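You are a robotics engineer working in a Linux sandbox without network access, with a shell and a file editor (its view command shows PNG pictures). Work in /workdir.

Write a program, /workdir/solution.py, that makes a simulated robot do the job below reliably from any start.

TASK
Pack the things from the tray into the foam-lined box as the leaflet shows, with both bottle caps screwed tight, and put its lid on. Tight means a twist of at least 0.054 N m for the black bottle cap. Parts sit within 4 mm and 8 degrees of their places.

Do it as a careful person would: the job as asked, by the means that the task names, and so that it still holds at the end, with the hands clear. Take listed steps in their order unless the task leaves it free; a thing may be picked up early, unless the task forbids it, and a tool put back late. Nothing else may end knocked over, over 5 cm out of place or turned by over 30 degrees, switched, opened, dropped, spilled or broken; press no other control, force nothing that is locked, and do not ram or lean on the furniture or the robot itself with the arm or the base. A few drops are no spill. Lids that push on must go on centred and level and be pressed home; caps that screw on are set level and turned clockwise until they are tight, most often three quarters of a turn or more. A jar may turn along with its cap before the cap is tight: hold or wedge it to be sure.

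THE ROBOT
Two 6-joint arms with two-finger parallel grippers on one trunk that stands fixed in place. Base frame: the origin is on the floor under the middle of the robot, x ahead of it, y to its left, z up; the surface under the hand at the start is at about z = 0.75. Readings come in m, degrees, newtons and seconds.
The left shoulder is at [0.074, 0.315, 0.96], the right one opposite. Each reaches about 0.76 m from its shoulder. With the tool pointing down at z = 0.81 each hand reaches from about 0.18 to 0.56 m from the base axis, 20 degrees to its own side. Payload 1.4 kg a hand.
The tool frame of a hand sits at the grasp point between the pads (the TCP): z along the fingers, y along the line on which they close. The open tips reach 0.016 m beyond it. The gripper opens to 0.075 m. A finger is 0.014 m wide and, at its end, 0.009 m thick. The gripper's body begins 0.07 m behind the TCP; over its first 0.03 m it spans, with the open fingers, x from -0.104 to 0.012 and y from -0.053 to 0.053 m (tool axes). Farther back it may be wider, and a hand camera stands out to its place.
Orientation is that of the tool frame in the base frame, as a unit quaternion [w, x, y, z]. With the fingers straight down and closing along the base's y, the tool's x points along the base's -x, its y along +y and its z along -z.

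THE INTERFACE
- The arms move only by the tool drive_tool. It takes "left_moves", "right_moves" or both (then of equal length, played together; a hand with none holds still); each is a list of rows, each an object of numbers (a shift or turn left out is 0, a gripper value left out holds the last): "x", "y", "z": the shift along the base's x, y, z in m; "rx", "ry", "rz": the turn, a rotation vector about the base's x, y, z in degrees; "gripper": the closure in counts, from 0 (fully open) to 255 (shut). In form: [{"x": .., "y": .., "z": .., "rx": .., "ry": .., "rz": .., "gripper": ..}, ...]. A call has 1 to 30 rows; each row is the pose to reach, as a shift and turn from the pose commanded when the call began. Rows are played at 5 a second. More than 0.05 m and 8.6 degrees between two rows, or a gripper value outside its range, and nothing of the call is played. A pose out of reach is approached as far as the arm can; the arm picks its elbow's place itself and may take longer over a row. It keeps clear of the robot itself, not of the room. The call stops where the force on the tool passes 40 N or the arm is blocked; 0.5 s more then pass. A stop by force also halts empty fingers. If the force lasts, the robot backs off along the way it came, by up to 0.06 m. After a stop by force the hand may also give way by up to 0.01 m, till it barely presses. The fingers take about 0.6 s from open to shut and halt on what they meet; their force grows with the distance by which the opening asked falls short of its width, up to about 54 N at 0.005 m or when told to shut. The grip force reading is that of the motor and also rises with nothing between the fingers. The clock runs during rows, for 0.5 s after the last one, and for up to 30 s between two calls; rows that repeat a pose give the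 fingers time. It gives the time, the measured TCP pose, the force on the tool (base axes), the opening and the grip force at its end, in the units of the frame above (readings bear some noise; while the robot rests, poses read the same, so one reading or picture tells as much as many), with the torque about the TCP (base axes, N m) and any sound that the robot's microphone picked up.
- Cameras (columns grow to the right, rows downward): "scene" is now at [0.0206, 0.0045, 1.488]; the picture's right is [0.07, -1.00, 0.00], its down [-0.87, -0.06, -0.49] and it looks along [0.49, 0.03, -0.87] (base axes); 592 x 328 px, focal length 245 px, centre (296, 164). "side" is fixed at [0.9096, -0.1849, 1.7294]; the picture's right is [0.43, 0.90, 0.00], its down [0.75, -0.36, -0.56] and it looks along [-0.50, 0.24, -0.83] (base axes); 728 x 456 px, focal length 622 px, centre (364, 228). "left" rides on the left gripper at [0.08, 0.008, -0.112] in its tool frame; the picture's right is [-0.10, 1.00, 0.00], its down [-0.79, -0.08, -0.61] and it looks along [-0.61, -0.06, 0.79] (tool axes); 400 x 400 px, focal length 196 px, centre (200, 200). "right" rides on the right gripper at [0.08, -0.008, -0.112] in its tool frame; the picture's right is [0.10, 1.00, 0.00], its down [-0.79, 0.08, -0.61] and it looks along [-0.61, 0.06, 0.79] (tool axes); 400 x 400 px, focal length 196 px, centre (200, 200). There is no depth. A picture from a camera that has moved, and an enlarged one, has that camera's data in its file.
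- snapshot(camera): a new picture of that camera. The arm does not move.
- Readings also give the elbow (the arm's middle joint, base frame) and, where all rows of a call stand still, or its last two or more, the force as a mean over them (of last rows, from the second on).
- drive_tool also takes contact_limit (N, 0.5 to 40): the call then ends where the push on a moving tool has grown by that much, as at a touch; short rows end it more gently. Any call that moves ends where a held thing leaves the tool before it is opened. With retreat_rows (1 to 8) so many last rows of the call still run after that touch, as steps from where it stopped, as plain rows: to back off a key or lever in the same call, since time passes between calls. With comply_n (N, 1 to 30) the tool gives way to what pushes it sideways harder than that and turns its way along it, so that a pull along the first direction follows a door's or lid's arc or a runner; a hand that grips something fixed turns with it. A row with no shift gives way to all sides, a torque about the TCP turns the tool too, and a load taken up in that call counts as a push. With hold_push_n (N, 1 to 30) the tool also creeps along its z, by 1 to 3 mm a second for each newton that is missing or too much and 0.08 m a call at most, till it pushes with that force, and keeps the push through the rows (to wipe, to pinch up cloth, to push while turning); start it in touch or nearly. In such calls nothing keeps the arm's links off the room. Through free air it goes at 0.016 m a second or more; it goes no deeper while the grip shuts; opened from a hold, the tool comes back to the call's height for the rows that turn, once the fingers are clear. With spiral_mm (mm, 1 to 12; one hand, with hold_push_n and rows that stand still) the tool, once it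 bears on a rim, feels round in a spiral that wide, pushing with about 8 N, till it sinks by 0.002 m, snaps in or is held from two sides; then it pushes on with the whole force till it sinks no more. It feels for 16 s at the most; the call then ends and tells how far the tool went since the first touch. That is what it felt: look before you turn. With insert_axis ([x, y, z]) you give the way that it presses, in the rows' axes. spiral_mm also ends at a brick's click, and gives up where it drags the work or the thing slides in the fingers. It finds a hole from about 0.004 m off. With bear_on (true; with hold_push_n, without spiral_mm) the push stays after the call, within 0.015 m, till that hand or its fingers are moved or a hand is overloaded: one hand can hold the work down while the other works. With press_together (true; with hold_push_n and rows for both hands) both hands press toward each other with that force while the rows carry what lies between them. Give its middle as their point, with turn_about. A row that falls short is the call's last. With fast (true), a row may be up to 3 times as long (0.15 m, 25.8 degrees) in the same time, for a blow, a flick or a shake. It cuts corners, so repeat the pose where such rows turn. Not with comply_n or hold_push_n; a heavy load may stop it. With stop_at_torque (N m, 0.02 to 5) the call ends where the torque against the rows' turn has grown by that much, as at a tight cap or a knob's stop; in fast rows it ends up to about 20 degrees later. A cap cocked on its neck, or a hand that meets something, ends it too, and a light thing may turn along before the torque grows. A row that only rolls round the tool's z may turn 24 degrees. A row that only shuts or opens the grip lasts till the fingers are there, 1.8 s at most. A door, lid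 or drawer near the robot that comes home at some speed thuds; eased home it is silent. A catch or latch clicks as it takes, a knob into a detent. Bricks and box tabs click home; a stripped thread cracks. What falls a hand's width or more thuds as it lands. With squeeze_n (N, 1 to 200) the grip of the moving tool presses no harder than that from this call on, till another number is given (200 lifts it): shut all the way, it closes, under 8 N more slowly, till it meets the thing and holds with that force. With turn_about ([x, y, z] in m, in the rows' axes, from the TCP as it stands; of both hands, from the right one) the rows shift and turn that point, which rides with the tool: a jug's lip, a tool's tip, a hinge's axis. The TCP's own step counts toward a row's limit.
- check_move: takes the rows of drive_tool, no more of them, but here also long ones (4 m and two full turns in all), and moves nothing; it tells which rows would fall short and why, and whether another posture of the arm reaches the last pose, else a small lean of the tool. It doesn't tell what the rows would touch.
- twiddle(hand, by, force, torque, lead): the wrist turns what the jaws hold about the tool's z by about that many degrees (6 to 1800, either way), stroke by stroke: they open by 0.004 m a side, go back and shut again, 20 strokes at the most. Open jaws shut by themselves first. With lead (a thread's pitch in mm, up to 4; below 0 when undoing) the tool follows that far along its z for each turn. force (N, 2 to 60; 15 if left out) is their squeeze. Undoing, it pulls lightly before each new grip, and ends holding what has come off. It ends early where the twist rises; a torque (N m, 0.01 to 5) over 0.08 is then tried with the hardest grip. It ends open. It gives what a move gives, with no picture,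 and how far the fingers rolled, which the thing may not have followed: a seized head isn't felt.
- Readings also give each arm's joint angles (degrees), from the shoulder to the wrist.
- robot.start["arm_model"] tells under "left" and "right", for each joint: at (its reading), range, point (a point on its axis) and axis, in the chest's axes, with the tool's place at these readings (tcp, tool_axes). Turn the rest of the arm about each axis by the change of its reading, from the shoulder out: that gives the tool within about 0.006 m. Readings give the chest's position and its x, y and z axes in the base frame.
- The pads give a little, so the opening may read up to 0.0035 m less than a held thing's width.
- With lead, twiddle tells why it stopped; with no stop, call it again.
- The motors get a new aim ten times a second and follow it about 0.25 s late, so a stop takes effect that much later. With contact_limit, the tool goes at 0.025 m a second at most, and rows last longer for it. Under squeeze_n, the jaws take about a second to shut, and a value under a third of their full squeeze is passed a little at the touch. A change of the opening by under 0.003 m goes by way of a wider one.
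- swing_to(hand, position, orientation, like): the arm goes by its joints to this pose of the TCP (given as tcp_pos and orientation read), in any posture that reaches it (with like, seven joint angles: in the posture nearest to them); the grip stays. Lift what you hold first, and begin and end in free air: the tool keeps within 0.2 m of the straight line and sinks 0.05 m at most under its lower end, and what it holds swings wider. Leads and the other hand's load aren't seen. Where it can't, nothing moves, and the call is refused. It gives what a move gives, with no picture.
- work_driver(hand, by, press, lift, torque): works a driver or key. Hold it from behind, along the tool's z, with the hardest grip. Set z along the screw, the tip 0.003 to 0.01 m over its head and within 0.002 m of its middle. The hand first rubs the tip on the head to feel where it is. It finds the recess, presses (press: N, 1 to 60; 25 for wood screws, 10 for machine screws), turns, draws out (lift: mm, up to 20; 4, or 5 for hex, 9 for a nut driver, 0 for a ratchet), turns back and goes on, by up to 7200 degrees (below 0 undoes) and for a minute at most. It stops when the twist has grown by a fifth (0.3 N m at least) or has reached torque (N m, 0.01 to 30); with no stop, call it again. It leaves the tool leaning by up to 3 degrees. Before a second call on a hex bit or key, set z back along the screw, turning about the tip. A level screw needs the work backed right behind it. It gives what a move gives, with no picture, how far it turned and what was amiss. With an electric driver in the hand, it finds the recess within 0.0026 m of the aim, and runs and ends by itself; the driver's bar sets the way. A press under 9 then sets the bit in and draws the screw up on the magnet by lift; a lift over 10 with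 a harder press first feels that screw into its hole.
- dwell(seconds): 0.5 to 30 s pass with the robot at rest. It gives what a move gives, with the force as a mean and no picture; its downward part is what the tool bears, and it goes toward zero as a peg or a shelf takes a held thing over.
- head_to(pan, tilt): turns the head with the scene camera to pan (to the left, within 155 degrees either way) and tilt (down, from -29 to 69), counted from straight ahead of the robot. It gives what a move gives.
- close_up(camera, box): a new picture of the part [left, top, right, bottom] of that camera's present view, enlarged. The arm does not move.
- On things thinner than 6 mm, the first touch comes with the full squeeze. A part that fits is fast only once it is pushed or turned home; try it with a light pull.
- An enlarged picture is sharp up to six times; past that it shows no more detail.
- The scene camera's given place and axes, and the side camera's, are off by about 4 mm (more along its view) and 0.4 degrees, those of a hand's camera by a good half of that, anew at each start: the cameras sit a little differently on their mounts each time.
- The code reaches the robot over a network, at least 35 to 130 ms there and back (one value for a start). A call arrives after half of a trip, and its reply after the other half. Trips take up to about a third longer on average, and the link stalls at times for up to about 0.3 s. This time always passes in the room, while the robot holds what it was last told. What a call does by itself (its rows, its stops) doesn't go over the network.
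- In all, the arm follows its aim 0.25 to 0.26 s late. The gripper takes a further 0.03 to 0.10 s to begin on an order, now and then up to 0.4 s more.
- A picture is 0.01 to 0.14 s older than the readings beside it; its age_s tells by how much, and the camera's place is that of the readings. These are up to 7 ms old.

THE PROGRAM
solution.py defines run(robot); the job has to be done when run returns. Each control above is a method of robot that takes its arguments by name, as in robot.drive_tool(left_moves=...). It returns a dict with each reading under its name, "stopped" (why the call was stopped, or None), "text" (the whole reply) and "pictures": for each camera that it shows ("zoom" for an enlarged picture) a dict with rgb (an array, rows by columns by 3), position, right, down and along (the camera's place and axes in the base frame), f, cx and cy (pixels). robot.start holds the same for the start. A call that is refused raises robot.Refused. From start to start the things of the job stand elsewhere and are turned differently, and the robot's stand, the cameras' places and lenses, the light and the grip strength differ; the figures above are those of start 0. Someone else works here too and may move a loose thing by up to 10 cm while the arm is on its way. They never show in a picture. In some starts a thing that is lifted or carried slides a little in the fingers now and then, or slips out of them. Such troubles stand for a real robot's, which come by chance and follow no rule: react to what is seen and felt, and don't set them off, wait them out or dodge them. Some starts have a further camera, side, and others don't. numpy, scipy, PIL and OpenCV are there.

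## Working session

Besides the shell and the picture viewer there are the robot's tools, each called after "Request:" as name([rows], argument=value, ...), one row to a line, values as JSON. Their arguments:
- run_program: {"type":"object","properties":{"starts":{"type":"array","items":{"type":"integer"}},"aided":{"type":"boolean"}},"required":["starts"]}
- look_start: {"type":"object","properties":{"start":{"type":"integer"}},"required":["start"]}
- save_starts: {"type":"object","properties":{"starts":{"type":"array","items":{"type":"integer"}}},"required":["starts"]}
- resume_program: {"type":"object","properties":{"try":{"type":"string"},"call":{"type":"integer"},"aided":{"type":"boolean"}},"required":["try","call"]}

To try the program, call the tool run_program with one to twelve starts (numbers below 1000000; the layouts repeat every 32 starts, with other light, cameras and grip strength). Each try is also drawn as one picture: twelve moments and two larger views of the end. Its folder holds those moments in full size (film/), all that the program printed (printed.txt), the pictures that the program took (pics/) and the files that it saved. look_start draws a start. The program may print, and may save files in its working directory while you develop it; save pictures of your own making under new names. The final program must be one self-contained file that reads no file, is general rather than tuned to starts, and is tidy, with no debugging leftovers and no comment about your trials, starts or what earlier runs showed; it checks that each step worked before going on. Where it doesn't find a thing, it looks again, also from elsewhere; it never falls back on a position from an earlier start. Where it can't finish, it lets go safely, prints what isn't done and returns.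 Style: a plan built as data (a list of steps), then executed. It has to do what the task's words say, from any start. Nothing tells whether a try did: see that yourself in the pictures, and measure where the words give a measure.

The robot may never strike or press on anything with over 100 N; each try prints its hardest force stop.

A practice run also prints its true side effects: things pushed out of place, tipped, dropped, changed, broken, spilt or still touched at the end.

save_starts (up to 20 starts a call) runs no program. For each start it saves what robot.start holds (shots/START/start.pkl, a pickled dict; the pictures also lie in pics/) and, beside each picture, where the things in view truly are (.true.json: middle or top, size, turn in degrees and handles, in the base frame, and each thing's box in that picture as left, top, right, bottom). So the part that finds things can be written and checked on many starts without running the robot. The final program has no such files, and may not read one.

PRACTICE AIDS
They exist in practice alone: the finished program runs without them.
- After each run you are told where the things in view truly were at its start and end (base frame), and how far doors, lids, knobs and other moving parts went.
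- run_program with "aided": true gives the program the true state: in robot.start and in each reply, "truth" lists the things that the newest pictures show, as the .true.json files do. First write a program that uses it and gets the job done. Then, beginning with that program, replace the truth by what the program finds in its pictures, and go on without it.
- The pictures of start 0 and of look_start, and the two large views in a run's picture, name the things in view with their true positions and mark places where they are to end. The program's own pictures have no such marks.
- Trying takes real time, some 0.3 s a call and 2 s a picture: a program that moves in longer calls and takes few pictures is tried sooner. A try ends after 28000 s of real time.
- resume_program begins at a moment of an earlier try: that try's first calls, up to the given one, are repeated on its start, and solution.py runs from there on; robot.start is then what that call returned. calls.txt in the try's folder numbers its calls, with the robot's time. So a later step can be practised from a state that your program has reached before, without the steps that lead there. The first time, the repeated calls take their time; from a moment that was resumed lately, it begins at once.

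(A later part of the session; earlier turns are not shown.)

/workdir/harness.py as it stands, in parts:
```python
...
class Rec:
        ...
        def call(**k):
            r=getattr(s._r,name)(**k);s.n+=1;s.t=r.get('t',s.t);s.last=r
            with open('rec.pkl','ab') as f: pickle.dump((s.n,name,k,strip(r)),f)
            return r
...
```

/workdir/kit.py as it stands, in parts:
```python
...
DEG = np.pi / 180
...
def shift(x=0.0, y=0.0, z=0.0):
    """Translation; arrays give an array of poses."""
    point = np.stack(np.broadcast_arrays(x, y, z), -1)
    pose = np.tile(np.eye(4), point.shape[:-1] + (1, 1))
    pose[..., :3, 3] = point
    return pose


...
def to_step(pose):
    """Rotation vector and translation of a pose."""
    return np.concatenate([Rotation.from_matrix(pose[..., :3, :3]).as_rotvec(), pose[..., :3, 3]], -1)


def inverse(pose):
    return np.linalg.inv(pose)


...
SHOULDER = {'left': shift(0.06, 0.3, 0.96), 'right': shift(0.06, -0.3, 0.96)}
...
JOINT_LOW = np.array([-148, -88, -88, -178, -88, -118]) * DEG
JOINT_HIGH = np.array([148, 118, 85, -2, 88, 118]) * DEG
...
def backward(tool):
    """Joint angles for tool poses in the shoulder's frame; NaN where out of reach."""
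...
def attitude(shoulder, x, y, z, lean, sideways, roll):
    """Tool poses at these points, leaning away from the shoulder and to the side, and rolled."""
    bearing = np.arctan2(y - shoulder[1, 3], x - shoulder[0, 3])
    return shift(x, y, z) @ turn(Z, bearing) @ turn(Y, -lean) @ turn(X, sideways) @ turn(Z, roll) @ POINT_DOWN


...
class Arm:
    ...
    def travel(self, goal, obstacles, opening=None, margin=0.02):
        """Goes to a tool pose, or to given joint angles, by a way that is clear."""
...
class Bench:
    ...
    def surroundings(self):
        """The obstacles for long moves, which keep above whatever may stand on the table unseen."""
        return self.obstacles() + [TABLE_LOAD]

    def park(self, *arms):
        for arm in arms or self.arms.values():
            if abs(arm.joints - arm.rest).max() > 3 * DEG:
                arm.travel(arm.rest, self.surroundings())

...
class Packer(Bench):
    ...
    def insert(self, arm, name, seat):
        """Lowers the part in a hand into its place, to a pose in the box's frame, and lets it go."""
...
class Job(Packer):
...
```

View /workdir/v/a.png

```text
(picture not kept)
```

```bash
cd /workdir && cat src/40_see.py
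```

```text
# ---------------------------------------------------------------- pictures and model fitting

def camera_pose(picture):
    pose = shift(*picture['position'])
    pose[:3, :3] = Rotation.from_matrix(np.c_[picture['right'], picture['down'], picture['along']]).as_matrix()
    return pose


class View:
    """A picture with its camera's pose, and what of the robot stands in its way."""

    def __init__(self, picture, pose=None, blockers=()):
        self.rgb = np.asarray(picture['rgb'], np.uint8)
        self.focal = float(picture['f'])
        self.centre = np.array([picture['cx'], picture['cy']], float) - 0.5
        self.pose = camera_pose(picture) if pose is None else pose
        self.blockers = list(blockers)
        self.contrast = 8 * np.log(cv2.GaussianBlur(self.rgb.astype(np.float32), (0, 0), 0.6) + 50)

    def project(self, points):
        local = apply(inverse(self.pose), points)
        return local[..., :2] / np.maximum(local[..., 2:], 1e-3) * self.focal + self.centre

    def sees(self, points, blockers=(), margin=1 * MM):
        """Which points lie in the picture and are not behind a (pose, solids) blocker."""
        pixels = self.project(points)
        seen = (pixels > 3).all(1) & (pixels < np.array(self.rgb.shape[1::-1]) - 4).all(1)
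        for pose, solids in [*self.blockers, *blockers]:
            if seen.any():
                local = apply(inverse(pose), np.vstack([points[seen], self.pose[:3, 3]]))
                seen[seen] = ~hidden(local[:-1], local[-1], solids, margin)
        return seen

    def edge_peaks(self, pixels, normals, reach):
        """Offsets and strengths of the edges that cross short lines through the pixels."""
        offsets = np.arange(-reach - 1, reach + 1.01, 0.5)
        lines = pixels[:, None] + offsets[:, None] * normals[:, None]
        sideways = (normals[:, ::-1] * [1, -1])[:, None] * (1.0 if self.focal < 500 else 2.0)
        profile = sum(sample(self.contrast, lines + k * sideways, cv2.INTER_CUBIC) for k in (-1, 0, 1)) / 3
        slope = np.linalg.norm(profile[:, 2:] - profile[:, :-2], axis=2)
        before, here, after = slope[:, :-2], slope[:, 1:-1], slope[:, 2:]
        place = offsets[2:-2] + 0.25 * (before - after) / np.minimum(before - 2 * here + after, -1e-6)
        peak = (here > before) & (here >= after)
        return np.where(peak, place, 0), np.where(peak, here ** 2 / (here ** 2 + 0.15), 0)


def sample(image, pixels, how=cv2.INTER_LINEAR):
    pixels = np.clip(pixels, -10, 30000).astype(np.float32)
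    return cv2.remap(image, pixels[..., 0], pixels[..., 1], how, borderMode=cv2.BORDER_REPLICATE)


def hidden(points, eye, solids, margin):
    sight = unit(points - eye)
    result = np.zeros(len(points), bool)
    for solid in solids:
        offset = solid.middle - eye
        near = offset @ offset - (sight @ offset) ** 2 < (solid.reach + abs(margin)) ** 2
        if near.any():
            result[near] |= solid.hides(points[near], eye, margin)
    return result


def visible_edges(shape, pose, view, blockers=()):
    """The edge points of a shape that a view shows, with their directions (both in its frame) and worth."""
    eye = (inverse(pose) @ view.pose)[:3, 3]
    points, index, rim = shape.contour(eye)
    index = index[view.sees(apply(pose, points[index]), blockers)]
    index = index[~hidden(points[index], eye, shape.solids, -0.3 * MM)]
    sharp = rim[index] | (shape.radius[index, 0] < 1 * MM)
    return points[index], shape.along[index], np.where(sharp, 1.0, 0.3)


def edge_geometry(points, along, pose, view):
    """Pixels and picture normals of edge points, and how a small step of the pose moves them along those."""
    relative = inverse(view.pose) @ pose
    local, direction = apply(relative, points), along @ relative[:3, :3].T
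    flat = local[:, :2] / local[:, 2:]
    normals = unit(direction[:, :2] - flat * direction[:, 2:])[:, ::-1] * [-1, 1]
    by_shift = view.focal / local[:, 2:] * np.c_[normals, -(normals * flat).sum(1)] @ relative[:3, :3]
    return flat * view.focal + view.centre, normals, np.c_[np.cross(points, by_shift), by_shift]


@dataclass
class Fit:
    pose: np.ndarray
    support: float      # the share of the edge points in view that lie on an edge of the picture
    count: int          # how many edge points were in view
    information: np.ndarray


def pixels_per_metre(shape, pose, view):
    return view.focal / np.linalg.norm(apply(pose, shape.middle)[0] - view.pose[:3, 3])


def refine(shape, start, views, sigma, slack, blockers=(), expected=None, grain=0.1 * MM):
    """Moves a shape onto the nearest edges in the views, sought within some slack at first and a grain at last.

    The pose is held to the expected one (the start, if none is given) by the standard deviations sigma.
    """
    pose, expected = start, start if expected is None else expected
    scales = [pixels_per_metre(shape, start, view) for view in views]
    edges = [visible_edges(shape, pose, view, blockers) for view in views]
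    if not any(len(worth) for _, _, worth in edges):
        return Fit(start, 0.0, 0, np.zeros((6, 6)))
    finest, prior = max(grain, 0.6 / max(scales)), inverse(sigma @ sigma.T)
    for width in [*np.geomspace(max(slack, finest), finest, 2 + int(2.5 * np.log(max(slack / finest, 1)))), finest]:
        rows = [match_edges(*edge, pose, view, max(width * scale, 0.6))
                for edge, view, scale in zip(edges, views, scales) if len(edge[0])]
        slopes, offsets, strengths, worth = (np.concatenate(column) for column in zip(*rows))
        strain, change = to_step(inverse(expected) @ pose), np.zeros(6)
        for _ in range(3):
            weights = worth * strengths / (1 + (offsets - slopes @ change) ** 2) ** 2 / 4
            information = slopes.T * weights @ slopes
            change = np.linalg.solve(information + prior, slopes.T * weights @ offsets - prior @ strain)
        pose = pose @ to_pose(change)
    support = np.average(strengths * np.exp(-(offsets - slopes @ change) ** 2 / 8), weights=worth)
    return Fit(pose, support, len(worth), information)


def match_edges(points, along, worth, pose, view, width):
    """For each edge point the likeliest edge within about width pixels, in units of that width."""
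    pixels, normals, slopes = edge_geometry(points, along, pose, view)
    offsets, strengths = view.edge_peaks(pixels, normals, int(2 * width + 1.5))
    best = np.arange(len(pixels)), (strengths * np.exp(-offsets ** 2 / (2 * (width + 0.5) ** 2))).argmax(1)
    return slopes / width, offsets[best] / width, strengths[best], worth


def fit(shape, expected, views, sigma, blockers=(), grain=0.1 * MM, tries=3):
    """The pose that suits the views best, of those that lie within a few sigma of the expected one."""
    bins, rows = 49, []
    for view in views:
        points, along, worth = visible_edges(shape, expected, view, blockers)
        if len(points):
            pick = slice(None, None, 1 + len(points) * len(views) // 300)
            pixels, normals, slopes = edge_geometry(points[pick], along[pick], expected, view)
            reach = int(np.clip(3 * np.linalg.norm(slopes @ sigma, axis=1).max(), 6, 120))
            offsets, strengths = view.edge_peaks(pixels, normals, reach)
            cell, profiles = 2 * reach / (bins - 1), np.zeros((len(pixels), bins), np.float32)
            cells = np.rint(offsets.clip(-reach, reach) / cell).astype(int) + bins // 2
            np.maximum.at(profiles, (np.arange(len(pixels))[:, None], cells), strengths * worth[pick, None])
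            rows.append((slopes @ sigma / cell, profiles))
    if not rows:
        return Fit(expected, 0.0, 0, np.zeros((6, 6)))
    slopes, profiles = (np.concatenate(column) for column in zip(*rows))
    random = np.random.default_rng(0)
    steps = 1.2 * random.standard_normal((1500, 6))
    for blur, jitter in ((1.6, 0.3), (1.0, 0.15), (0.6, 0.0)):
        bumps = np.max([np.roll(profiles, k, 1) * np.exp(-k * k / (2 * blur ** 2)) for k in range(-3, 4)], 0)
        bumps = bumps - 0.5 * bumps.mean(1, keepdims=True)
        index = np.rint(steps @ slopes.T).astype(int).clip(-(bins // 2), bins // 2) + bins // 2
        score = bumps[np.arange(len(bumps)), index].mean(1) - 0.004 * (steps ** 2).sum(1)
        steps = steps[np.argsort(-score)[:100]]
        steps = np.repeat(steps, 10, 0) + jitter * random.standard_normal((1000, 6)) if jitter else steps
    found = []
    while len(steps) and len(found) < tries:
        slack = np.linalg.norm(np.r_[[np.linalg.norm(shape.size) / 2] * 3, 1, 1, 1] * sigma.T) / 8
        found.append(refine(shape, expected @ to_pose(sigma @ steps[0]), views, sigma, slack, blockers, expected, grain))
        steps = steps[np.sqrt((((steps - steps[0]) @ slopes.T) ** 2).mean(1)) > 1.2]
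    strains = [np.linalg.solve(sigma, to_step(inverse(expected) @ one.pose)) for one in found]
    return found[np.argmax([one.support - 0.004 * strain @ strain for one, strain in zip(found, strains)])]


def edge_maps(image, blur):
    """How clearly each pixel lies on an edge, for eight directions of the edge's normal."""
    dx, dy = cv2.Sobel(image, -1, 1, 0) / 8, cv2.Sobel(image, -1, 0, 1) / 8
    xx, xy, yy = (cv2.transform(product, np.ones((1, 3))) for product in (dx * dx, dx * dy, dy * dy))
    angles = np.arange(8) * np.pi / 8
    slopes = [np.sqrt(abs(c * c * xx + 2 * c * s * xy + s * s * yy)) for c, s in zip(np.cos(angles), np.sin(angles))]
    clear = [np.maximum(slopes[k] - slopes[k - 4], 0) for k in range(8)]
    return np.array([cv2.GaussianBlur((edge / (edge + 0.4)).astype(np.float32), (0, 0), blur) for edge in clear])


def direction_bins(normals):
    return np.round(np.arctan2(normals[:, 1], normals[:, 0]) / np.pi * 8).astype(int) % 8


def correlate(maps, layers, cells, reach):
    """Mean of the maps under a pattern of cells, for each shift of the pattern within reach (in x and y)."""
    (nx, ny), total = reach, 0
    for layer, (x, y) in zip(layers, np.round(cells).astype(int)):
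        total = total + maps[layer][y - ny:y + ny + 1, x - nx:x + nx + 1]
    return total / len(layers)


def peaks(scores, count, apart):
    """Indices of the highest local maxima."""
    tops = np.argwhere(scores >= maximum_filter(scores, apart, mode='nearest'))
    return tops[np.argsort(-scores[tuple(tops.T)], kind='stable')[:count]]


def sweep(shape, view, middle, reach, yaws, cell, count):
    """The likeliest poses of an upright shape within reach of a point, judged by its upper edges."""
    upper = np.maximum(shape.first[:, 2], shape.second[:, 2]) > 0.99
    points, along = shape.points[upper], shape.along[upper]
    heights, layer = np.unique(points[:, 2].round(3), return_inverse=True)
    reach = (np.array(reach) / cell).astype(int)
    half = reach + int(np.linalg.norm(points[:, :2], axis=1).max() / cell) + 2
    xs, ys = np.meshgrid(*(middle[i] + np.arange(-half[i], half[i] + 1) * cell for i in (X, Y)))
    planes = [view.project(np.dstack([xs, ys, np.full_like(xs, middle[Z] + height)])) for height in heights]
    maps = np.concatenate([edge_maps(sample(view.contrast, plane), 1.0) for plane in planes])
    scores = []
    for yaw in yaws:
        normals = apply(turn(Z, yaw + np.pi / 2), along)
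        cells = apply(turn(Z, yaw), points)[:, :2] / cell + half
        scores.append(correlate(maps, layer * 8 + direction_bins(normals), cells, reach))
    return [standing(middle[X] + (i - reach[X]) * cell, middle[Y] + (j - reach[Y]) * cell, middle[Z], yaws[k])
            for k, j, i in peaks(np.array(scores), count, 5)]


def align(shape, pose, view, reach, blockers=()):
    """Fits a shape in a view whose camera may point well off: by reach pixels, and rolled."""
    maps = np.pad(edge_maps(view.contrast, 1.2), ((0, 0), (reach, reach), (reach, reach)))
    guesses = []
    for roll, closer in itertools.product((-7, -3.5, 0, 3.5, 7), (-10, 0, 10)):
        relative = shift(z=closer * MM) @ turn(Z, roll * DEG) @ inverse(view.pose) @ pose
        points, along, _ = visible_edges(shape, view.pose @ relative, view, blockers)
        if len(points) < 20:
            continue
        pixels, normals, _ = edge_geometry(points[::2], along[::2], view.pose @ relative, view)
        scores = correlate(maps, direction_bins(normals), pixels + reach, (reach, reach))
        moved = np.array(np.unravel_index(scores.argmax(), scores.shape))[::-1] - reach
        before, after = (unit(np.r_[(pixels.mean(0) + d - view.centre) / view.focal, 1]) for d in (0, moved))
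        guesses.append((scores.max(), view.pose @ to_pose(np.r_[np.cross(before, after), 0, 0, 0]) @ relative))
    guesses.sort(key=lambda guess: -guess[0])
    fits = [refine(shape, guess, [view], spread(10, 40), 5 * MM, blockers) for _, guess in guesses[:3]]
    return max(fits, key=lambda found: found.support, default=Fit(pose, 0.0, 0, np.zeros((6, 6))))
```

```bash
cd /workdir && cat > t62.py <<'E'
import sys,re,glob,collections
hops=collections.defaultdict(list);holds=collections.defaultdict(list);seat=collections.defaultdict(list)
for run in sys.argv[1:]:
  for d in sorted(glob.glob(f'runs/{run}_start*')):
    kind=None;n=0;info=''
    for l in open(d+'/log.txt'):
        m=re.match(r'\[(\d+) \S+ \S+\] (.*)',l)
        if not m: continue
        t=m.group(2)
        c=re.match(r'(teal bottle|brown bottle|cap|soap|battery|charger|heater|adaptor|red reel|white reel|green tube|white tube|thread|cotton buds|plasters|lid) .*(left|right) (final|rest|askew) cost (\S+) slant (\S+) tilt (\S+)',t)
        if c: kind=c.group(1);info=c.group(2)[0]+c.group(5)
        if t.startswith(' at '): n=0
        if t.startswith(' in '): n+=1
        if t.startswith(' hold '): holds[kind].append(max(map(float,t.split()[1:3])))
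        if t.startswith(' seated') and n: hops[kind].append(f'{n}({info})' if n>1 else '1');n=0
        if t.startswith(' seated'): seat[kind].append('%s/%s'%tuple(re.findall(r' (\d\.\d+)',t)[:2]))
        if 'does not go' in t: hops[kind].append(f'X({d[-3:]} {info})');n=0
import numpy as np
for k in hops: print(k.ljust(12),' '.join(hops[k]),'| hold',np.percentile(holds[k],[0,10,50,90]).round(2))
for k in seat: print(k.ljust(12),' '.join(seat[k]))
E
python t62.py 031 029 025
```

```text
teal bottle  1 1 2(l15) 1 1 1 1 1 2(l0) 1 1 6(r30) 1 1 1 | hold [0.41 0.68 0.76 0.84]
brown bottle 1 1 1 1 2(l15) 1 1 2(l15) 1 1 1 1 1 1 1 | hold [0.58 0.66 0.78 0.81]
cap          1 1 1 1 1 2(l15) 1 1 1 1 1 X(112 l30) 1 1 1 1 1 10(l0) 1 1 X(100 l45) 1 1 1 1 1 | hold [0.52 0.58 0.73 0.85]
soap         1 1 1 4(l30) 1 1 1 1 1 1 | hold [0.74 0.81 0.87 0.91]
battery      3(r30) 2(l30) 1 2(l30) 1 1 1 X(111 l30) X(111 l30) 1 1 1 1 1 1 1 1 X(t96 l15) 1 1 1 | hold [0.55 0.72 0.88 0.94]
charger      1 1 1 1 1 1 1 1 1 | hold [0.74 0.75 0.83 0.89]
adaptor      4(r30) 1 1 1 2(l0) 1 1 1 1 | hold [0.7  0.8  0.84 0.89]
heater       1 1 1 1 1 1 1 1 1 | hold [0.62 0.71 0.79 0.86]
red reel     1 1 1 1 1 1 1 1 1 | hold [0.65 0.72 0.77 0.87]
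white reel   1 1 1 1 1 1 X(100 r15) 1 1 1 | hold [0.57 0.66 0.74 0.82]
green tube   1 1 1 1 1 1 1 1 | hold [0.57 0.74 0.83 0.89]
white tube   1 2(r15) 1 1 2(l15) 1 1 1 | hold [0.71 0.74 0.83 0.9 ]
thread       2(r0) 2(r0) 2(r0) 2(r0) 1 1 1 1 | hold [0.74 0.79 0.9  0.95]
plasters     1 3(l15) 3(l15) 1 1 1 1 1 | hold [0.69 0.79 0.89 0.92]
cotton buds  2(r0) 1 2(l15) 1 1 1 1 1 | hold [0.74 0.76 0.88 0.94]
lid          1 1 1 1 1 1 1 1 1 1 1 1 1 1 1 1 | hold [0.79 0.84 0.9  0.97]
teal bottle  0.83/0.77 0.75/0.68 0.69/0.67 0.69/0.66 0.82/0.74 0.73/0.65 0.77/0.75 0.74/0.71 0.77/0.73 0.82/0.81 0.81/0.73 0.72/0.62 0.74/0.69 0.68/0.68 0.8/0.8
brown bottle 0.81/0.49 0.78/0.78 0.7/0.5 0.71/0.64 0.83/0.68 0.78/0.73 0.79/0.64 0.77/0.7 0.78/0.72 0.77/0.64 0.8/0.75 0.74/0.53 0.7/0.48 0.67/0.66 0.78/0.78
cap          0.7/0.67 0.87/0.81 0.83/0.8 0.75/0.76 0.78/0.71 0.65/0.71 0.74/0.66 0.72/0.7 0.86/0.81 0.84/0.81 0.78/0.75 0.69/0.69 0.78/0.74 0.79/0.76 0.84/0.83 0.86/0.85 0.84/0.8 0.79/0.72 0.79/0.79 0.63/0.64 0.74/0.74 0.72/0.71 0.78/0.8 0.78/0.78
soap         0.95/0.93 0.95/0.96 0.95/0.94 0.96/0.95 0.97/0.97 0.93/0.93 0.96/0.96 0.91/0.52 0.94/0.53 0.97/0.97
battery      0.97/0.96 0.93/0.95 0.96/0.91 0.96/0.97 0.96/0.96 0.95/0.88 0.96/0.93 0.97/0.98 0.95/0.95 0.94/0.94 0.95/0.95 0.95/0.94 0.95/0.73 0.95/0.3 0.94/0.54 0.76/0.68 0.95/0.53 0.96/0.77
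charger      0.85/0.71 0.88/0.8 0.73/0.65 0.79/0.71 0.81/0.72 0.79/0.65 0.86/0.5 0.74/0.51 0.83/0.51
adaptor      0.84/0.83 0.81/0.83 0.77/0.72 0.84/0.83 0.82/0.81 0.78/0.72 0.8/0.59 0.75/0.79 0.86/0.86
heater       0.83/0.75 0.89/0.84 0.84/0.8 0.89/0.9 0.83/0.76 0.8/0.78 0.87/0.87 0.87/0.78 0.87/0.83
red reel     0.91/0.88 0.79/0.69 0.73/0.76 0.82/0.86 0.78/0.72 0.8/0.85 0.86/0.83 0.76/0.61 0.85/0.55
white reel   0.82/0.77 0.83/0.72 0.7/0.63 0.82/0.75 0.78/0.69 0.77/0.7 0.89/0.87 0.67/0.71 0.81/0.62
green tube   0.81/0.8 0.7/0.77 0.64/0.64 0.66/0.74 0.5/0.52 0.8/0.73 0.75/0.84 0.59/0.61 0.73/0.7 0.63/0.64 0.73/0.56
white tube   0.8/0.8 0.83/0.87 0.79/0.86 0.83/0.89 0.8/0.9 0.59/0.6 0.81/0.74 0.77/0.77 0.79/0.8
thread       0.96/0.8 0.98/0.82 0.96/0.78 0.97/0.81 0.98/0.79 0.98/0.98 0.94/0.94 0.99/0.98
plasters     0.98/0.87 0.95/0.78 0.97/0.96 0.97/0.92 0.98/0.87 0.97/0.97 0.97/0.97 0.98/0.98
cotton buds  0.92/0.91 0.9/0.9 0.79/0.77 0.64/0.66 0.93/0.93 0.91/0.88 0.87/0.87 0.88/0.64 0.91/0.85
lid          0.95/0.82 0.95/0.95 0.9/0.89 0.92/0.92 0.97/0.98 0.96/0.96 0.95/0.95 0.85/0.84 0.86/0.86 0.85/0.85 0.87/0.87 0.85/0.84 0.85/0.85 0.85/0.85 0.86/0.85 0.85/0.85
```

```bash
cd /workdir && cat > t63.py <<'E'
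import sys,re,glob
for run in sys.argv[1:]:
  for d in sorted(glob.glob(f'runs/{run}_start*')):
    buf=[];head=''
    for l in open(d+'/log.txt'):
        m=re.match(r'\[(\d+) \S+ \S+\] (.*)',l)
        if not m: continue
        t=m.group(2)
        if re.match(r'\w.* (left|right) (final|rest|askew) cost',t): head=t[:70]
        if t.startswith(' at '): buf=[m.group(1)+t]
        if t.startswith(' in '): buf.append(t)
        if t.startswith(' rests '): buf[-1]+='  ->'+t[6:t.index(']')+1]
        if (t.startswith(' seated') or 'does not go' in t) and buf:
            if len(buf)>2: print(d[-3:],head);print('\n'.join('   '+b for b in buf[:9]))
            buf=[]
E
python t63.py 031 | cut -c1-150
```

```text
107 battery left battery right final cost 4.1 slant 30 tilt -0 [-3.     0.
   487 at [0.4 -1.0 4.3 | 0.1 -0.0 0.0]
    in [0.1 -1.1 -2.7 | -0.0 -0.1 -0.0] [ 1.  -0.1  0.6]  -> 0.74 137 [-0.3 -1.6 -0.4 | 1.3 -3.5 -0.4]
    in [0.7 2.3 4.2 | 0.8 -1.6 0.4] [1.8 3.2 6.2]  -> 0.79 121 [3.6 0.5 0.5 | -1.9 0.9 0.4]
    in [0.7 -1.1 -6.0 | -1.2 0.5 0.0] [-0.9  0.  -0.7]
107 battery right battery left final cost 4.1 slant 30 tilt 0 [ 3.     0. 
   553 at [-0.1 -0.6 6.5 | -0.3 0.2 -0.0]
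    in [1.2 -0.8 0.4 | -0.1 0.1 0.5] [ 0.6 -1.7  2.7]  -> 0.88 62 [1.0 0.0 0.6 | 0.1 -0.8 0.4]
    in [-1.0 -1.2 -8.0 | 0.2 -0.2 -0.3] [-0.2 -0.2 -1.9]
107 adaptor adaptor right final cost 3.2 slant 30 tilt 0 [-6.5    0.    43
   676 at [-0.6 1.8 5.8 | 0.6 0.1 -0.1]
    in [-0.2 -0.4 -2.7 | -0.4 -0.0 0.3] [-0.7  0.8  6.1]  -> 0.77 125 [-0.4 0.0 -0.4 | -0.2 -0.1 1.0]
    in [0.7 1.9 -1.6 | 0.2 -0.2 -0.0] [1.2 0.3 7.4]  -> 0.88 127 [-1.5 2.2 -0.6 | 0.3 0.5 -0.0]
    in [-0.2 -0.4 -1.8 | 0.2 0.4 -0.0] [0.5 0.1 6.8]  -> 0.84 131 [-1.0 -0.3 -0.4 | 0.2 1.7 0.2]
    in [1.6 -0.4 -12.3 | -0.1 0.6 -0.4] [ 0.2 -0.2 -0.4]
107 thread thread right final cost 4.2 slant 0 tilt 0 [ 0.  0. 45.] [ 0. -
   1012 at [-0.2 0.8 4.0 | 0.1 -0.1 0.2]
    in [0.6 -1.5 -2.1 | -0.3 -0.2 -0.2] [-0.5 -1.5  4.7]  -> 0.84 8 [2.2 -1.4 -0.0 | -0.2 0.1 -0.1]
    in [0.3 0.8 -10.8 | -0.2 0.1 -0.1] [-0.8  0.1  0. ]
107 cotton buds cotton buds right final cost 2.6 slant 0 tilt -0 [ 0.  0. 
   1100 at [0.4 -1.2 3.3 | -0.1 -0.1 0.2]
    in [-0.8 1.1 -4.7 | 0.4 0.2 -0.1] [-2.1 -0.2  2.5]  -> 0.68 111 [0.7 1.0 -0.4 | -0.4 1.6 -0.1]
    in [0.4 -0.1 -12.7 | -0.3 0.3 0.1] [-0.1  0.4  0.3]
108 battery right battery left final cost 5.0 slant 30 tilt 0 [ 6.5    0. 
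   373 at [1.0 -0.0 2.4 | -0.0 -0.3 -0.0]
    in [1.8 1.0 -2.3 | 0.1 -0.3 0.1] [-2.8  3.1  1.3]  -> 0.77 134 [2.8 0.3 -0.4 | -0.3 -2.0 -0.1]
    in [-1.5 0.9 -10.2 | -0.3 -0.4 -0.2] [ 0.6 -0.1 -2.8]
108 white tube white tube right final cost 2.9 slant 15 tilt 0 [ 3.365  0.
   637 at [-0.1 -0.4 3.0 | -0.2 0.1 -0.0]
    in [-0.3 0.7 -3.3 | 0.0 -0.1 -0.0] [-0.7  0.1  9.3]  -> 0.53 74 [1.3 1.6 -0.1 | 0.4 1.0 0.8]
    in [-1.4 -0.1 -12.4 | 0.2 0.7 0.4] [-0.3  0.6  0.7]
108 thread thread right final cost 4.1 slant 0 tilt 0 [ 0.  0. 45.] [0. 1.
   696 at [-0.3 1.7 3.4 | 0.2 0.3 0.2]
    in [0.1 -0.3 -3.3 | -0.0 0.2 -0.1] [ 0.1 -0.1 11. ]  -> 0.89 8 [-2.2 -0.3 -0.1 | -0.0 -0.2 -0.1]
    in [-0.0 -0.2 -12.9 | -0.3 -0.3 0.1] [-0.1  0.3  1.3]
108 plasters plasters left final cost 3.7 slant 15 tilt 0 [ 2.588  0.    4
   727 at [0.7 -0.2 3.3 | -0.0 0.1 0.1]
    in [0.9 0.8 -1.9 | 0.1 -0.0 0.5] [-0.7  1.3  8.5]  -> 0.56 19 [3.7 4.4 -0.2 | -1.2 0.3 0.1]
    in [-0.1 -0.7 0.4 | -0.6 0.3 -0.6] [-0.9  1.3 10.8]  -> 0.8 7 [-0.5 -0.4 0.0 | -0.5 0.2 -0.6]
    in [1.2 2.5 -14.9 | 0.4 0.0 -0.1] [ 0.8 -0.8  0.2]
109 teal bottle teal bottle left final cost 3.1 slant 15 tilt 0 [-3.365  0
   111 at [0.4 0.4 4.3 | -0.2 -0.2 -0.0]
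    in [-1.6 -0.4 -2.1 | -0.3 0.3 0.0] [ 0.2 -1.6  6.2]  -> 0.68 117 [-3.4 0.7 0.0 | 0.7 -0.3 -0.5]
    in [0.6 0.3 -12.5 | 0.6 -0.6 -0.2] [0.5 0.  0. ]
109 cap brown cap left final cost 3.9 slant 15 tilt -0 [-3.203  3.203 26.0
   259 at [1.4 0.2 4.6 | 0.2 0.1 0.3]
    in [0.6 -0.0 -2.8 | 0.3 -0.2 -0.1] [0.  0.1 1.1]  -> 0.71 40 [1.0 -0.9 -0.1 | -0.0 -0.2 -0.2]
    in [-0.5 0.3 -5.7 | -0.1 0.2 0.1] [0.6 0.3 0.1]
110 soap soap left final cost 2.9 slant 30 tilt -0 [ 0.     6.5   53.258] 
   403 at [0.7 0.2 4.3 | -0.0 -0.0 -0.1]
    in [2.3 -1.1 -1.5 | -0.6 -0.6 0.0] [-1.   0.9  6.2]  -> 0.86 91 [2.2 0.7 0.1 | -0.4 -0.6 0.5]
    in [-1.5 -1.9 -0.9 | -0.3 0.4 0.5] [-0.4 -0.2  7. ]  -> 0.86 88 [-1.1 -3.7 -0.2 | -0.7 0.2 0.3]
    in [1.0 2.3 -1.3 | 0.3 -0.1 0.1] [-0.6  1.   6.5]  -> 0.8 93 [1.3 1.8 -0.0 | 0.2 0.3 -0.3]
    in [-1.8 1.4 -14.9 | 0.2 0.1 -0.0] [ 0.2  0.1 -0.8]
110 thread thread right final cost 4.8 slant 0 tilt 0 [ 0.  0. 45.] [0. 1.
   813 at [0.3 -0.6 4.4 | -0.0 0.1 0.3]
    in [-0.7 0.8 -2.2 | -0.2 -0.0 0.2] [-0.7  0.6 11. ]  -> 0.77 14 [-1.9 0.7 -0.0 | 0.1 -0.3 -0.1]
    in [-0.8 -0.5 -14.1 | 0.3 -0.1 -0.3] [ 0.5 -0.4 -0.6]
110 plasters plasters left final cost 3.7 slant 15 tilt 0 [-2.588  0.    4
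   845 at [0.1 -0.6 3.9 | 0.2 0.0 0.3]
    in [-0.2 -1.2 -3.1 | -0.1 0.2 -0.1] [-0.1 -0.1 11.3]  -> 0.5 8 [-0.9 -1.2 -0.1 | -0.1 0.1 -0.1]
    in [-0.8 1.0 -0.2 | 0.1 -0.3 0.1] [-0.7  1.2 10.8]  -> 0.74 9 [-3.1 0.1 -0.2 | 0.3 -0.7 0.2]
    in [-0.5 0.9 -13.7 | -0.1 -0.2 0.3] [-0.1  0.8  0.2]
110 cotton buds cotton buds left final cost 3.0 slant 15 tilt 0 [-2.588  0
   878 at [-0.4 -0.4 3.2 | -0.1 -0.0 0.2]
    in [-0.2 0.2 -0.7 | 0.2 0.1 0.1] [ 1.  -1.2  7.5]  -> 0.69 91 [0.2 0.1 -0.2 | -0.1 -0.9 0.2]
    in [2.3 0.6 -12.2 | -0.0 -0.7 -0.1] [0.2 0.  1. ]
111 brown bottle brown bottle left final cost 3.3 slant 15 tilt 0 [-3.365 
   153 at [0.8 0.1 4.7 | 0.3 -0.1 -0.1]
    in [-0.8 -1.6 -2.6 | -0.4 0.2 0.0] [-0.4  0.3  7. ]  -> 0.77 115 [-1.8 -0.9 -0.2 | 1.0 -1.0 -0.3]
    in [-0.5 1.2 -12.7 | 0.5 -0.2 0.2] [ 0.8 -1.1 -1. ]
111 battery right battery left final cost 4.1 slant 30 tilt -0 [ 3.     0.
   427 at [0.5 -0.1 4.8 | 0.2 -0.2 -0.1]
    in [-3.5 -3.1 -2.3 | -0.3 0.4 0.1] [ 0.5 -0.1  0.8]  -> 0.73 113 [-3.0 -4.2 -0.8 | -0.6 1.1 0.7]
    in [-1.8 0.7 -5.0 | -0.5 0.7 0.2] [ 1.4 -0.2 -1.7]  -> 0.65 129 [-3.0 -1.7 -0.1 | 0.1 1.6 3.3]
    in [-3.4 -2.2 3.4 | -0.3 1.6 1.3] [-1.2  0.6  1.2]  -> 0.67 124 [-3.5 -3.8 -0.3 | -2.8 2.1 -0.8]
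    in [-2.2 -0.4 4.4 | -1.2 0.9 -0.8] [ 0.5 -1.1  1.3]  -> 0.61 153 [-2.3 -0.4 0.0 | 0.4 -1.9 2.0]
    in [1.2 2.2 -1.0 | 0.4 -0.9 0.5] [ 0.9 -0.7  0.2]  -> 0.65 117 [-1.1 4.4 0.3 | 0.8 -0.0 -2.0]
    in [0.5 3.0 -0.1 | 0.5 -0.0 -1.0] [ 0.1 -1.  -1.2]  -> 0.72 133 [3.7 3.1 0.4 | 0.9 0.2 -2.5]
    in [2.5 2.6 -1.5 | 0.7 -0.7 -1.3] [-0.9  0.5  0.5]  -> 0.77 122 [5.5 1.3 0.3 | 0.4 -1.3 -0.1]
    in [1.8 0.3 0.5 | 0.0 -0.7 -0.1] [ 1.8 -1.6  2.3]  -> 0.77 123 [2.8 -0.9 -0.1 | 0.5 -1.5 -0.2]
111 battery right battery left final cost 4.1 slant 30 tilt -0 [ 3.     0.
   533 at [1.3 -0.1 2.5 | -0.1 -0.2 0.2]
    in [-0.7 -0.2 -1.1 | -0.2 0.2 0.1] [-0.3 -1.7  0.3]  -> 0.73 115 [-0.9 -0.3 -0.1 | -0.1 -0.1 0.6]
    in [1.0 0.4 -1.4 | -0.2 -0.2 0.0] [-1.5  0.9  1.6]  -> 0.76 128 [0.1 -0.1 -0.1 | -0.2 -0.1 0.2]
    in [-0.8 -0.9 -0.1 | -0.0 0.3 -0.0] [ 3.2 -2.1  2.1]  -> 0.75 132 [-1.5 -0.7 -0.1 | -0.3 0.2 -0.2]
    in [0.1 -0.9 -0.3 | -0.3 0.0 0.2] [ 0.6 -0.2  1.5]  -> 0.76 127 [-0.2 0.5 0.0 | -0.1 0.0 0.2]
    in [1.8 -0.5 -0.5 | 0.1 -0.5 -0.1] [ 2.  -3.1  2.8]  -> 0.74 123 [0.4 -0.5 -0.2 | 0.2 -0.1 0.1]
    in [0.7 0.1 0.3 | -0.1 0.3 0.1] [-0.3  1.1 -0.1]  -> 0.75 122 [2.1 -0.6 -0.1 | -0.1 -0.1 0.0]
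    in [-0.6 0.5 -0.9 | -0.2 -0.3 -0.1] [ 0.4 -0.5  1.2]  -> 0.71 139 [0.4 0.4 -0.0 | -0.6 0.3 -0.1]
    in [0.1 -0.8 -0.4 | -0.0 0.1 -0.5] [ 1.  -1.4  1.5]  -> 0.75 132 [-0.2 -2.3 -0.3 | -0.3 -0.8 -0.3]
111 thread thread right final cost 4.9 slant 0 tilt -0 [ 0.  0. 45.] [ 0. 
   960 at [-0.1 0.1 3.2 | -0.1 0.1 0.1]
    in [2.1 -0.6 -1.7 | 0.1 -0.4 -0.2] [-1.   0.1  9.1]  -> 0.75 9 [2.5 -1.0 -0.0 | 0.1 -0.3 -0.2]
    in [0.1 0.7 -13.5 | 0.1 0.2 0.2] [ 1.1 -0.5  1.1]
112 cap brown cap left final cost 4.4 slant 30 tilt -0 [-0.    -7.25  21.6
   223 at [0.0 -0.4 3.5 | 0.1 0.1 0.2]
    in [-2.8 2.1 -0.8 | 0.5 0.6 0.0] [-1.3 -0.1  2.8]  -> 0.5 42 [-2.4 2.1 0.0 | 0.9 0.6 -0.3]
    in [0.0 0.9 -0.3 | 0.7 0.4 -0.2] [-0.3  0.5  3.8]  -> 0.55 41 [0.1 1.2 0.0 | 1.2 0.3 -0.3]
    in [0.2 -0.9 -0.0 | 0.5 -0.3 0.4] [0.  0.1 4.6]  -> 0.55 51 [-0.1 -0.6 0.1 | 0.9 -0.3 0.4]
    in [0.2 -1.4 0.3 | 0.1 0.2 -0.0] [-1.1  0.   4. ]  -> 0.58 48 [1.3 -0.3 0.0 | 0.3 0.0 -0.2]
    in [-1.3 -0.1 -0.3 | -0.0 -0.2 0.1] [-0.3  0.1  4. ]  -> 0.54 40 [-1.3 1.0 -0.0 | -0.1 -0.4 -0.0]
    in [-0.2 -0.1 -0.1 | 0.3 -0.0 0.1] [-0.3  0.8  4.2]  -> 0.55 41 [-0.1 -0.1 -0.1 | 0.3 -0.2 -0.0]
    in [-0.3 0.1 -0.1 | 0.2 0.2 0.1] [0.2 0.7 3.2]  -> 0.55 41 [1.2 0.9 -0.0 | 0.2 0.1 0.0]
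    in [-0.5 -1.1 -0.2 | -0.2 0.1 0.1] [-1.9  1.7  4.6]  -> 0.55 41 [-1.1 0.3 -0.1 | -0.1 0.0 -0.0]
112 adaptor adaptor left final cost 2.3 slant 0 tilt -0 [ 0.  0. 45.] [ 0.
   525 at [-0.5 -0.3 4.1 | -0.2 0.0 -0.1]
    in [1.4 1.1 -3.6 | 0.2 -0.2 0.1] [ 0.3 -2.7  6.9]  -> 0.81 76 [3.8 1.1 -0.1 | 0.0 0.2 -0.2]
    in [1.2 -0.9 -14.1 | -0.2 0.1 0.0] [0.7 0.  0.4]
114 brown bottle brown bottle left final cost 3.3 slant 15 tilt -0 [-3.365
   128 at [-0.2 0.2 3.6 | 0.2 -0.1 -0.0]
    in [-1.5 -1.5 -2.4 | -0.4 0.3 0.3] [0.3 0.1 6.6]  -> 0.71 117 [-1.9 -0.2 -0.1 | 0.1 -1.8 0.6]
    in [1.0 0.1 -13.6 | 0.1 -1.1 -0.3] [0.5 0.1 0.9]
114 white tube white tube left final cost 3.2 slant 15 tilt 0 [10.236  0. 
   583 at [1.6 0.2 3.6 | 0.1 -0.2 0.2]
    in [-0.3 -0.0 -2.5 | -0.0 -0.1 0.0] [ 0.5 -0.4  8.5]  -> 0.79 85 [2.4 -0.1 -0.0 | 0.5 0.2 1.7]
    in [-0.3 0.1 -13.4 | -0.0 0.3 0.5] [0.4 0.6 0.3]
```

```bash
cd /workdir && cat > solution.py <<'E'
import sys
sys.path.insert(0,'/workdir')
from harness import *
def run(robot):
    job=Job(robot);job.park()
    side='left';arm=job.arms[side]
    mid=attitude(SHOULDER[side],0.36,0.2,0.92,10*DEG,0,0)
    arm.travel(mid,job.surroundings())
    def rows(poses):
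        b=arm.reading
        return [dict(zip(('x','y','z','rx','ry','rz'),map(float,np.r_[p[:3,3]-b[:3,3],to_step(p@inverse(b))[:3]/DEG]))) for p in poses]
    P=[]
    for y,z in ((0.3,0.87),(0.2,0.8),(0.1,0.85),(0.0,0.8),(0.4,0.9)):
        o=attitude(SHOULDER[side],0.3,y,z,10*DEG,0,0)
        P+=[shift(0.05)@o,shift(-0.15)@o,shift(0.05)@o]
    t=time.time();r=robot.check_move(left_moves=rows(P));print(time.time()-t);print(r['text']);print({k:v for k,v in r.items() if k!='text'})
    print(robot.start['arm_model'])
E
```

```text
(no output)
```

Request:
run_program(starts=[113])

```text
start 113: the program ran to its end; ended at 11 s after 4 calls; force stops 0; side effects: none; picture: runs/032_start113/film.png
truly, at the start (base frame, m): foam-lined travel box middle [0.351, -0.06, 0.795], turned -89.0 degrees; brown bath oil bottle middle [0.377, 0.274, 0.785], turned 164.0 degrees; teal mouthwash bottle middle [0.444, 0.368, 0.785], turned 69.0 degrees; blue travel battery middle [0.523, 0.335, 0.787], turned -90.0 degrees; blue travel battery middle [0.523, 0.195, 0.787], turned -90.0 degrees; pink soap carton middle [0.316, 0.348, 0.782], turned 95.0 degrees; black travel adaptor middle [0.51, 0.481, 0.781], turned -1.0 degrees; white mat heater middle [0.615, 0.265, 0.786], turned -170.0 degrees; orange cube charger middle [0.395, 0.23, 0.782], turned -90.0 degrees; white cable reel middle [0.595, 0.147, 0.78], turned -174.0 degrees; red cable reel middle [0.31, 0.282, 0.784], turned 107.0 degrees; white shower gel tube middle [0.472, 0.275, 0.792], turned 176.0 degrees; green hand cream tube middle [0.357, 0.355, 0.792], turned 107.0 degrees; yellow plaster carton middle [0.465, 0.171, 0.779], turned -147.0 degrees; purple cotton bud carton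 middle [0.286, 0.171, 0.79], turned -4.0 degrees; beige thread carton middle [0.275, 0.355, 0.777], turned 95.0 degrees
truly, at the end (base frame, m): foam-lined travel box middle [0.351, -0.06, 0.795], turned -89.0 degrees; brown bath oil bottle middle [0.377, 0.274, 0.785], turned 164.0 degrees; teal mouthwash bottle middle [0.444, 0.368, 0.785], turned 69.0 degrees; blue travel battery middle [0.523, 0.335, 0.787], turned -90.0 degrees; blue travel battery middle [0.523, 0.195, 0.787], turned -90.0 degrees; pink soap carton middle [0.316, 0.348, 0.782], turned 95.0 degrees; black travel adaptor middle [0.51, 0.481, 0.781], turned -1.0 degrees; white mat heater middle [0.615, 0.265, 0.786], turned -170.0 degrees; orange cube charger middle [0.395, 0.23, 0.782], turned -90.0 degrees; white cable reel middle [0.595, 0.147, 0.78], turned -174.0 degrees; red cable reel middle [0.31, 0.282, 0.784], turned 107.0 degrees; white shower gel tube middle [0.472, 0.275, 0.792], turned 176.0 degrees; green hand cream tube middle [0.357, 0.355, 0.792], turned 107.0 degrees; yellow plaster carton middle [0.465, 0.171, 0.779], turned -147.0 degrees; purple cotton bud carton middle [0.286, 0.171, 0.79], turned -4.0 degrees; beige thread carton middle [0.275, 0.355, 0.777], turned 95.0 degrees
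1.7401440143585205
left hand would fall short: row 2, 3, 5, 8, 11, 12 (row 2: the arm would meet the robot's body; short by 0.098 m and 0.0 degrees; another posture of the arm reaches the last pose)
{'stopped': None, 'left hand would fall short': "row 2, 3, 5, 8, 11, 12 (row 2: the arm would meet the robot's body; short by 0.098 m and 0.0 degrees; another posture of the arm reaches the last pose)", 'pictures': {}}
{'left': {'at': [-37.96, 4.09, 0.0, 100.73, 74.75, 90.52, -37.78], 'range': [[-148.0, 173.0], [-88.0, 118.0], [0.0, 0.0], [2.0, 175.0], [-88.0, 88.0], [2.0, 178.0], [-118.0, 118.0]], 'point': [[0.06, 0.3, -0.0409], [0.0758, 0.3123, 0.0], [0.0758, 0.3123, 0.0], [0.0906, 0.3239, 0.2633], [0.2895, 0.479, 0.2587], [0.3211, 0.5036, 0.185], [0.2899, 0.4798, 0.1494]], 'axis': [[0.0, 0.0, -1.0], [-0.6151, 0.7885, 0.0], [0.0, 0.0, 0.0], [-0.6151, 0.7885, 0.0], [-0.6151, 0.7885, 0.0], [0.7885, 0.615, 0.0075], [-0.0004, -0.0117, 0.9999]], 'slides': [False, False, False, False, False, False, False], 'tcp': [0.246, 0.4812, 0.0184], 'tool_axes': [[-1.0, -0.003, -0.0004], [-0.003, 0.9999, 0.0117], [0.0004, 0.0117, -0.9999]]}, 'right': {'at': [33.12, 19.24, 0.0, 81.98, 78.56, 90.17, 33.07], 'range': [[-148.0, 173.0], [-88.0, 118.0], [0.0, 0.0], [2.0, 175.0], [-88.0, 88.0], [2.0, 178.0], [-118.0, 118.0]], 'point': [[0.06, -0.3, -0.0409], [0.0767, -0.289, 0.0], [0.0767, -0.289, 0.0], [0.1496, -0.2415, 0.2493], [0.3606, -0.1038, 0.2604], [0.394, -0.0821, 0.1866], [0.361, -0.1037, 0.1511]], 'axis': [[0.0, 0.0, 1.0], [-0.5465, 0.8375, 0.0], [0.0, 0.0, 0.0], [-0.5465, 0.8375, 0.0], [-0.5465, 0.8375, 0.0], [-0.8375, -0.5465, -0.0039], [0.0049, -0.0003, -1.0]], 'slides': [False, False, False, False, False, False, False], 'tcp': [0.3177, -0.1038, 0.0199], 'tool_axes': [[-1.0, -0.0009,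 -0.0049], [-0.0009, 1.0, -0.0003], [0.0049, -0.0003, -1.0]]}}
```

```bash
cd /workdir && cat > solution.py <<'E'
import sys
sys.path.insert(0,'/workdir')
from harness import *
def run(robot):
    job=Job(robot);job.park()
    seed=int(abs(robot.start['pictures']['scene']['position'][0])*1e6)%100000+int(abs(robot.start['left_tcp_pos'][1])*1e4)
    rng=np.random.default_rng(seed);out=[]
    for side,sign in (('left',1),('right',-1)):
        arm=job.call(job.arms[side])
        arm.travel(attitude(SHOULDER[side],0.38,0.15*sign,0.93,10*DEG,0,0),job.surroundings())
        b=arm.reading;n=0
        while n<75:
            y,z=sign*rng.uniform(-0.22,0.48),rng.uniform(0.76,0.96)
            o=attitude(SHOULDER[side],0.27,y,z,rng.uniform(-25,45)*DEG,rng.normal(0,14)*DEG,rng.uniform(-115,115)*DEG)
            P=shift(np.linspace(0.11,-0.14,26))@o
            Q=backward(inverse(SHOULDER[side])@P)
            ok=((Q>JOINT_LOW+0.05)&(Q<JOINT_HIGH-0.05)).all(1)&(Q[:,2]>-58*DEG)
            good=np.flatnonzero(ok)
            if len(good)<10: continue
            i=good[0];j=i+np.argmin(np.r_[ok[i:],False])-1
            if j-i<9 or P[i,0,3]<0.32: continue
            rows=[dict(zip(('x','y','z','rx','ry','rz'),map(float,np.r_[p[:3,3]-b[:3,3],to_step(p@inverse(b))[:3]/DEG]))) for p in (P[i],P[j])]
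            r=robot.check_move(**{side+'_moves':rows});n+=1
            out.append((side,P[i],P[j],r['text']))
        pickle.dump(out,open('rays.pkl','wb'))
E
```

```text
(no output)
```

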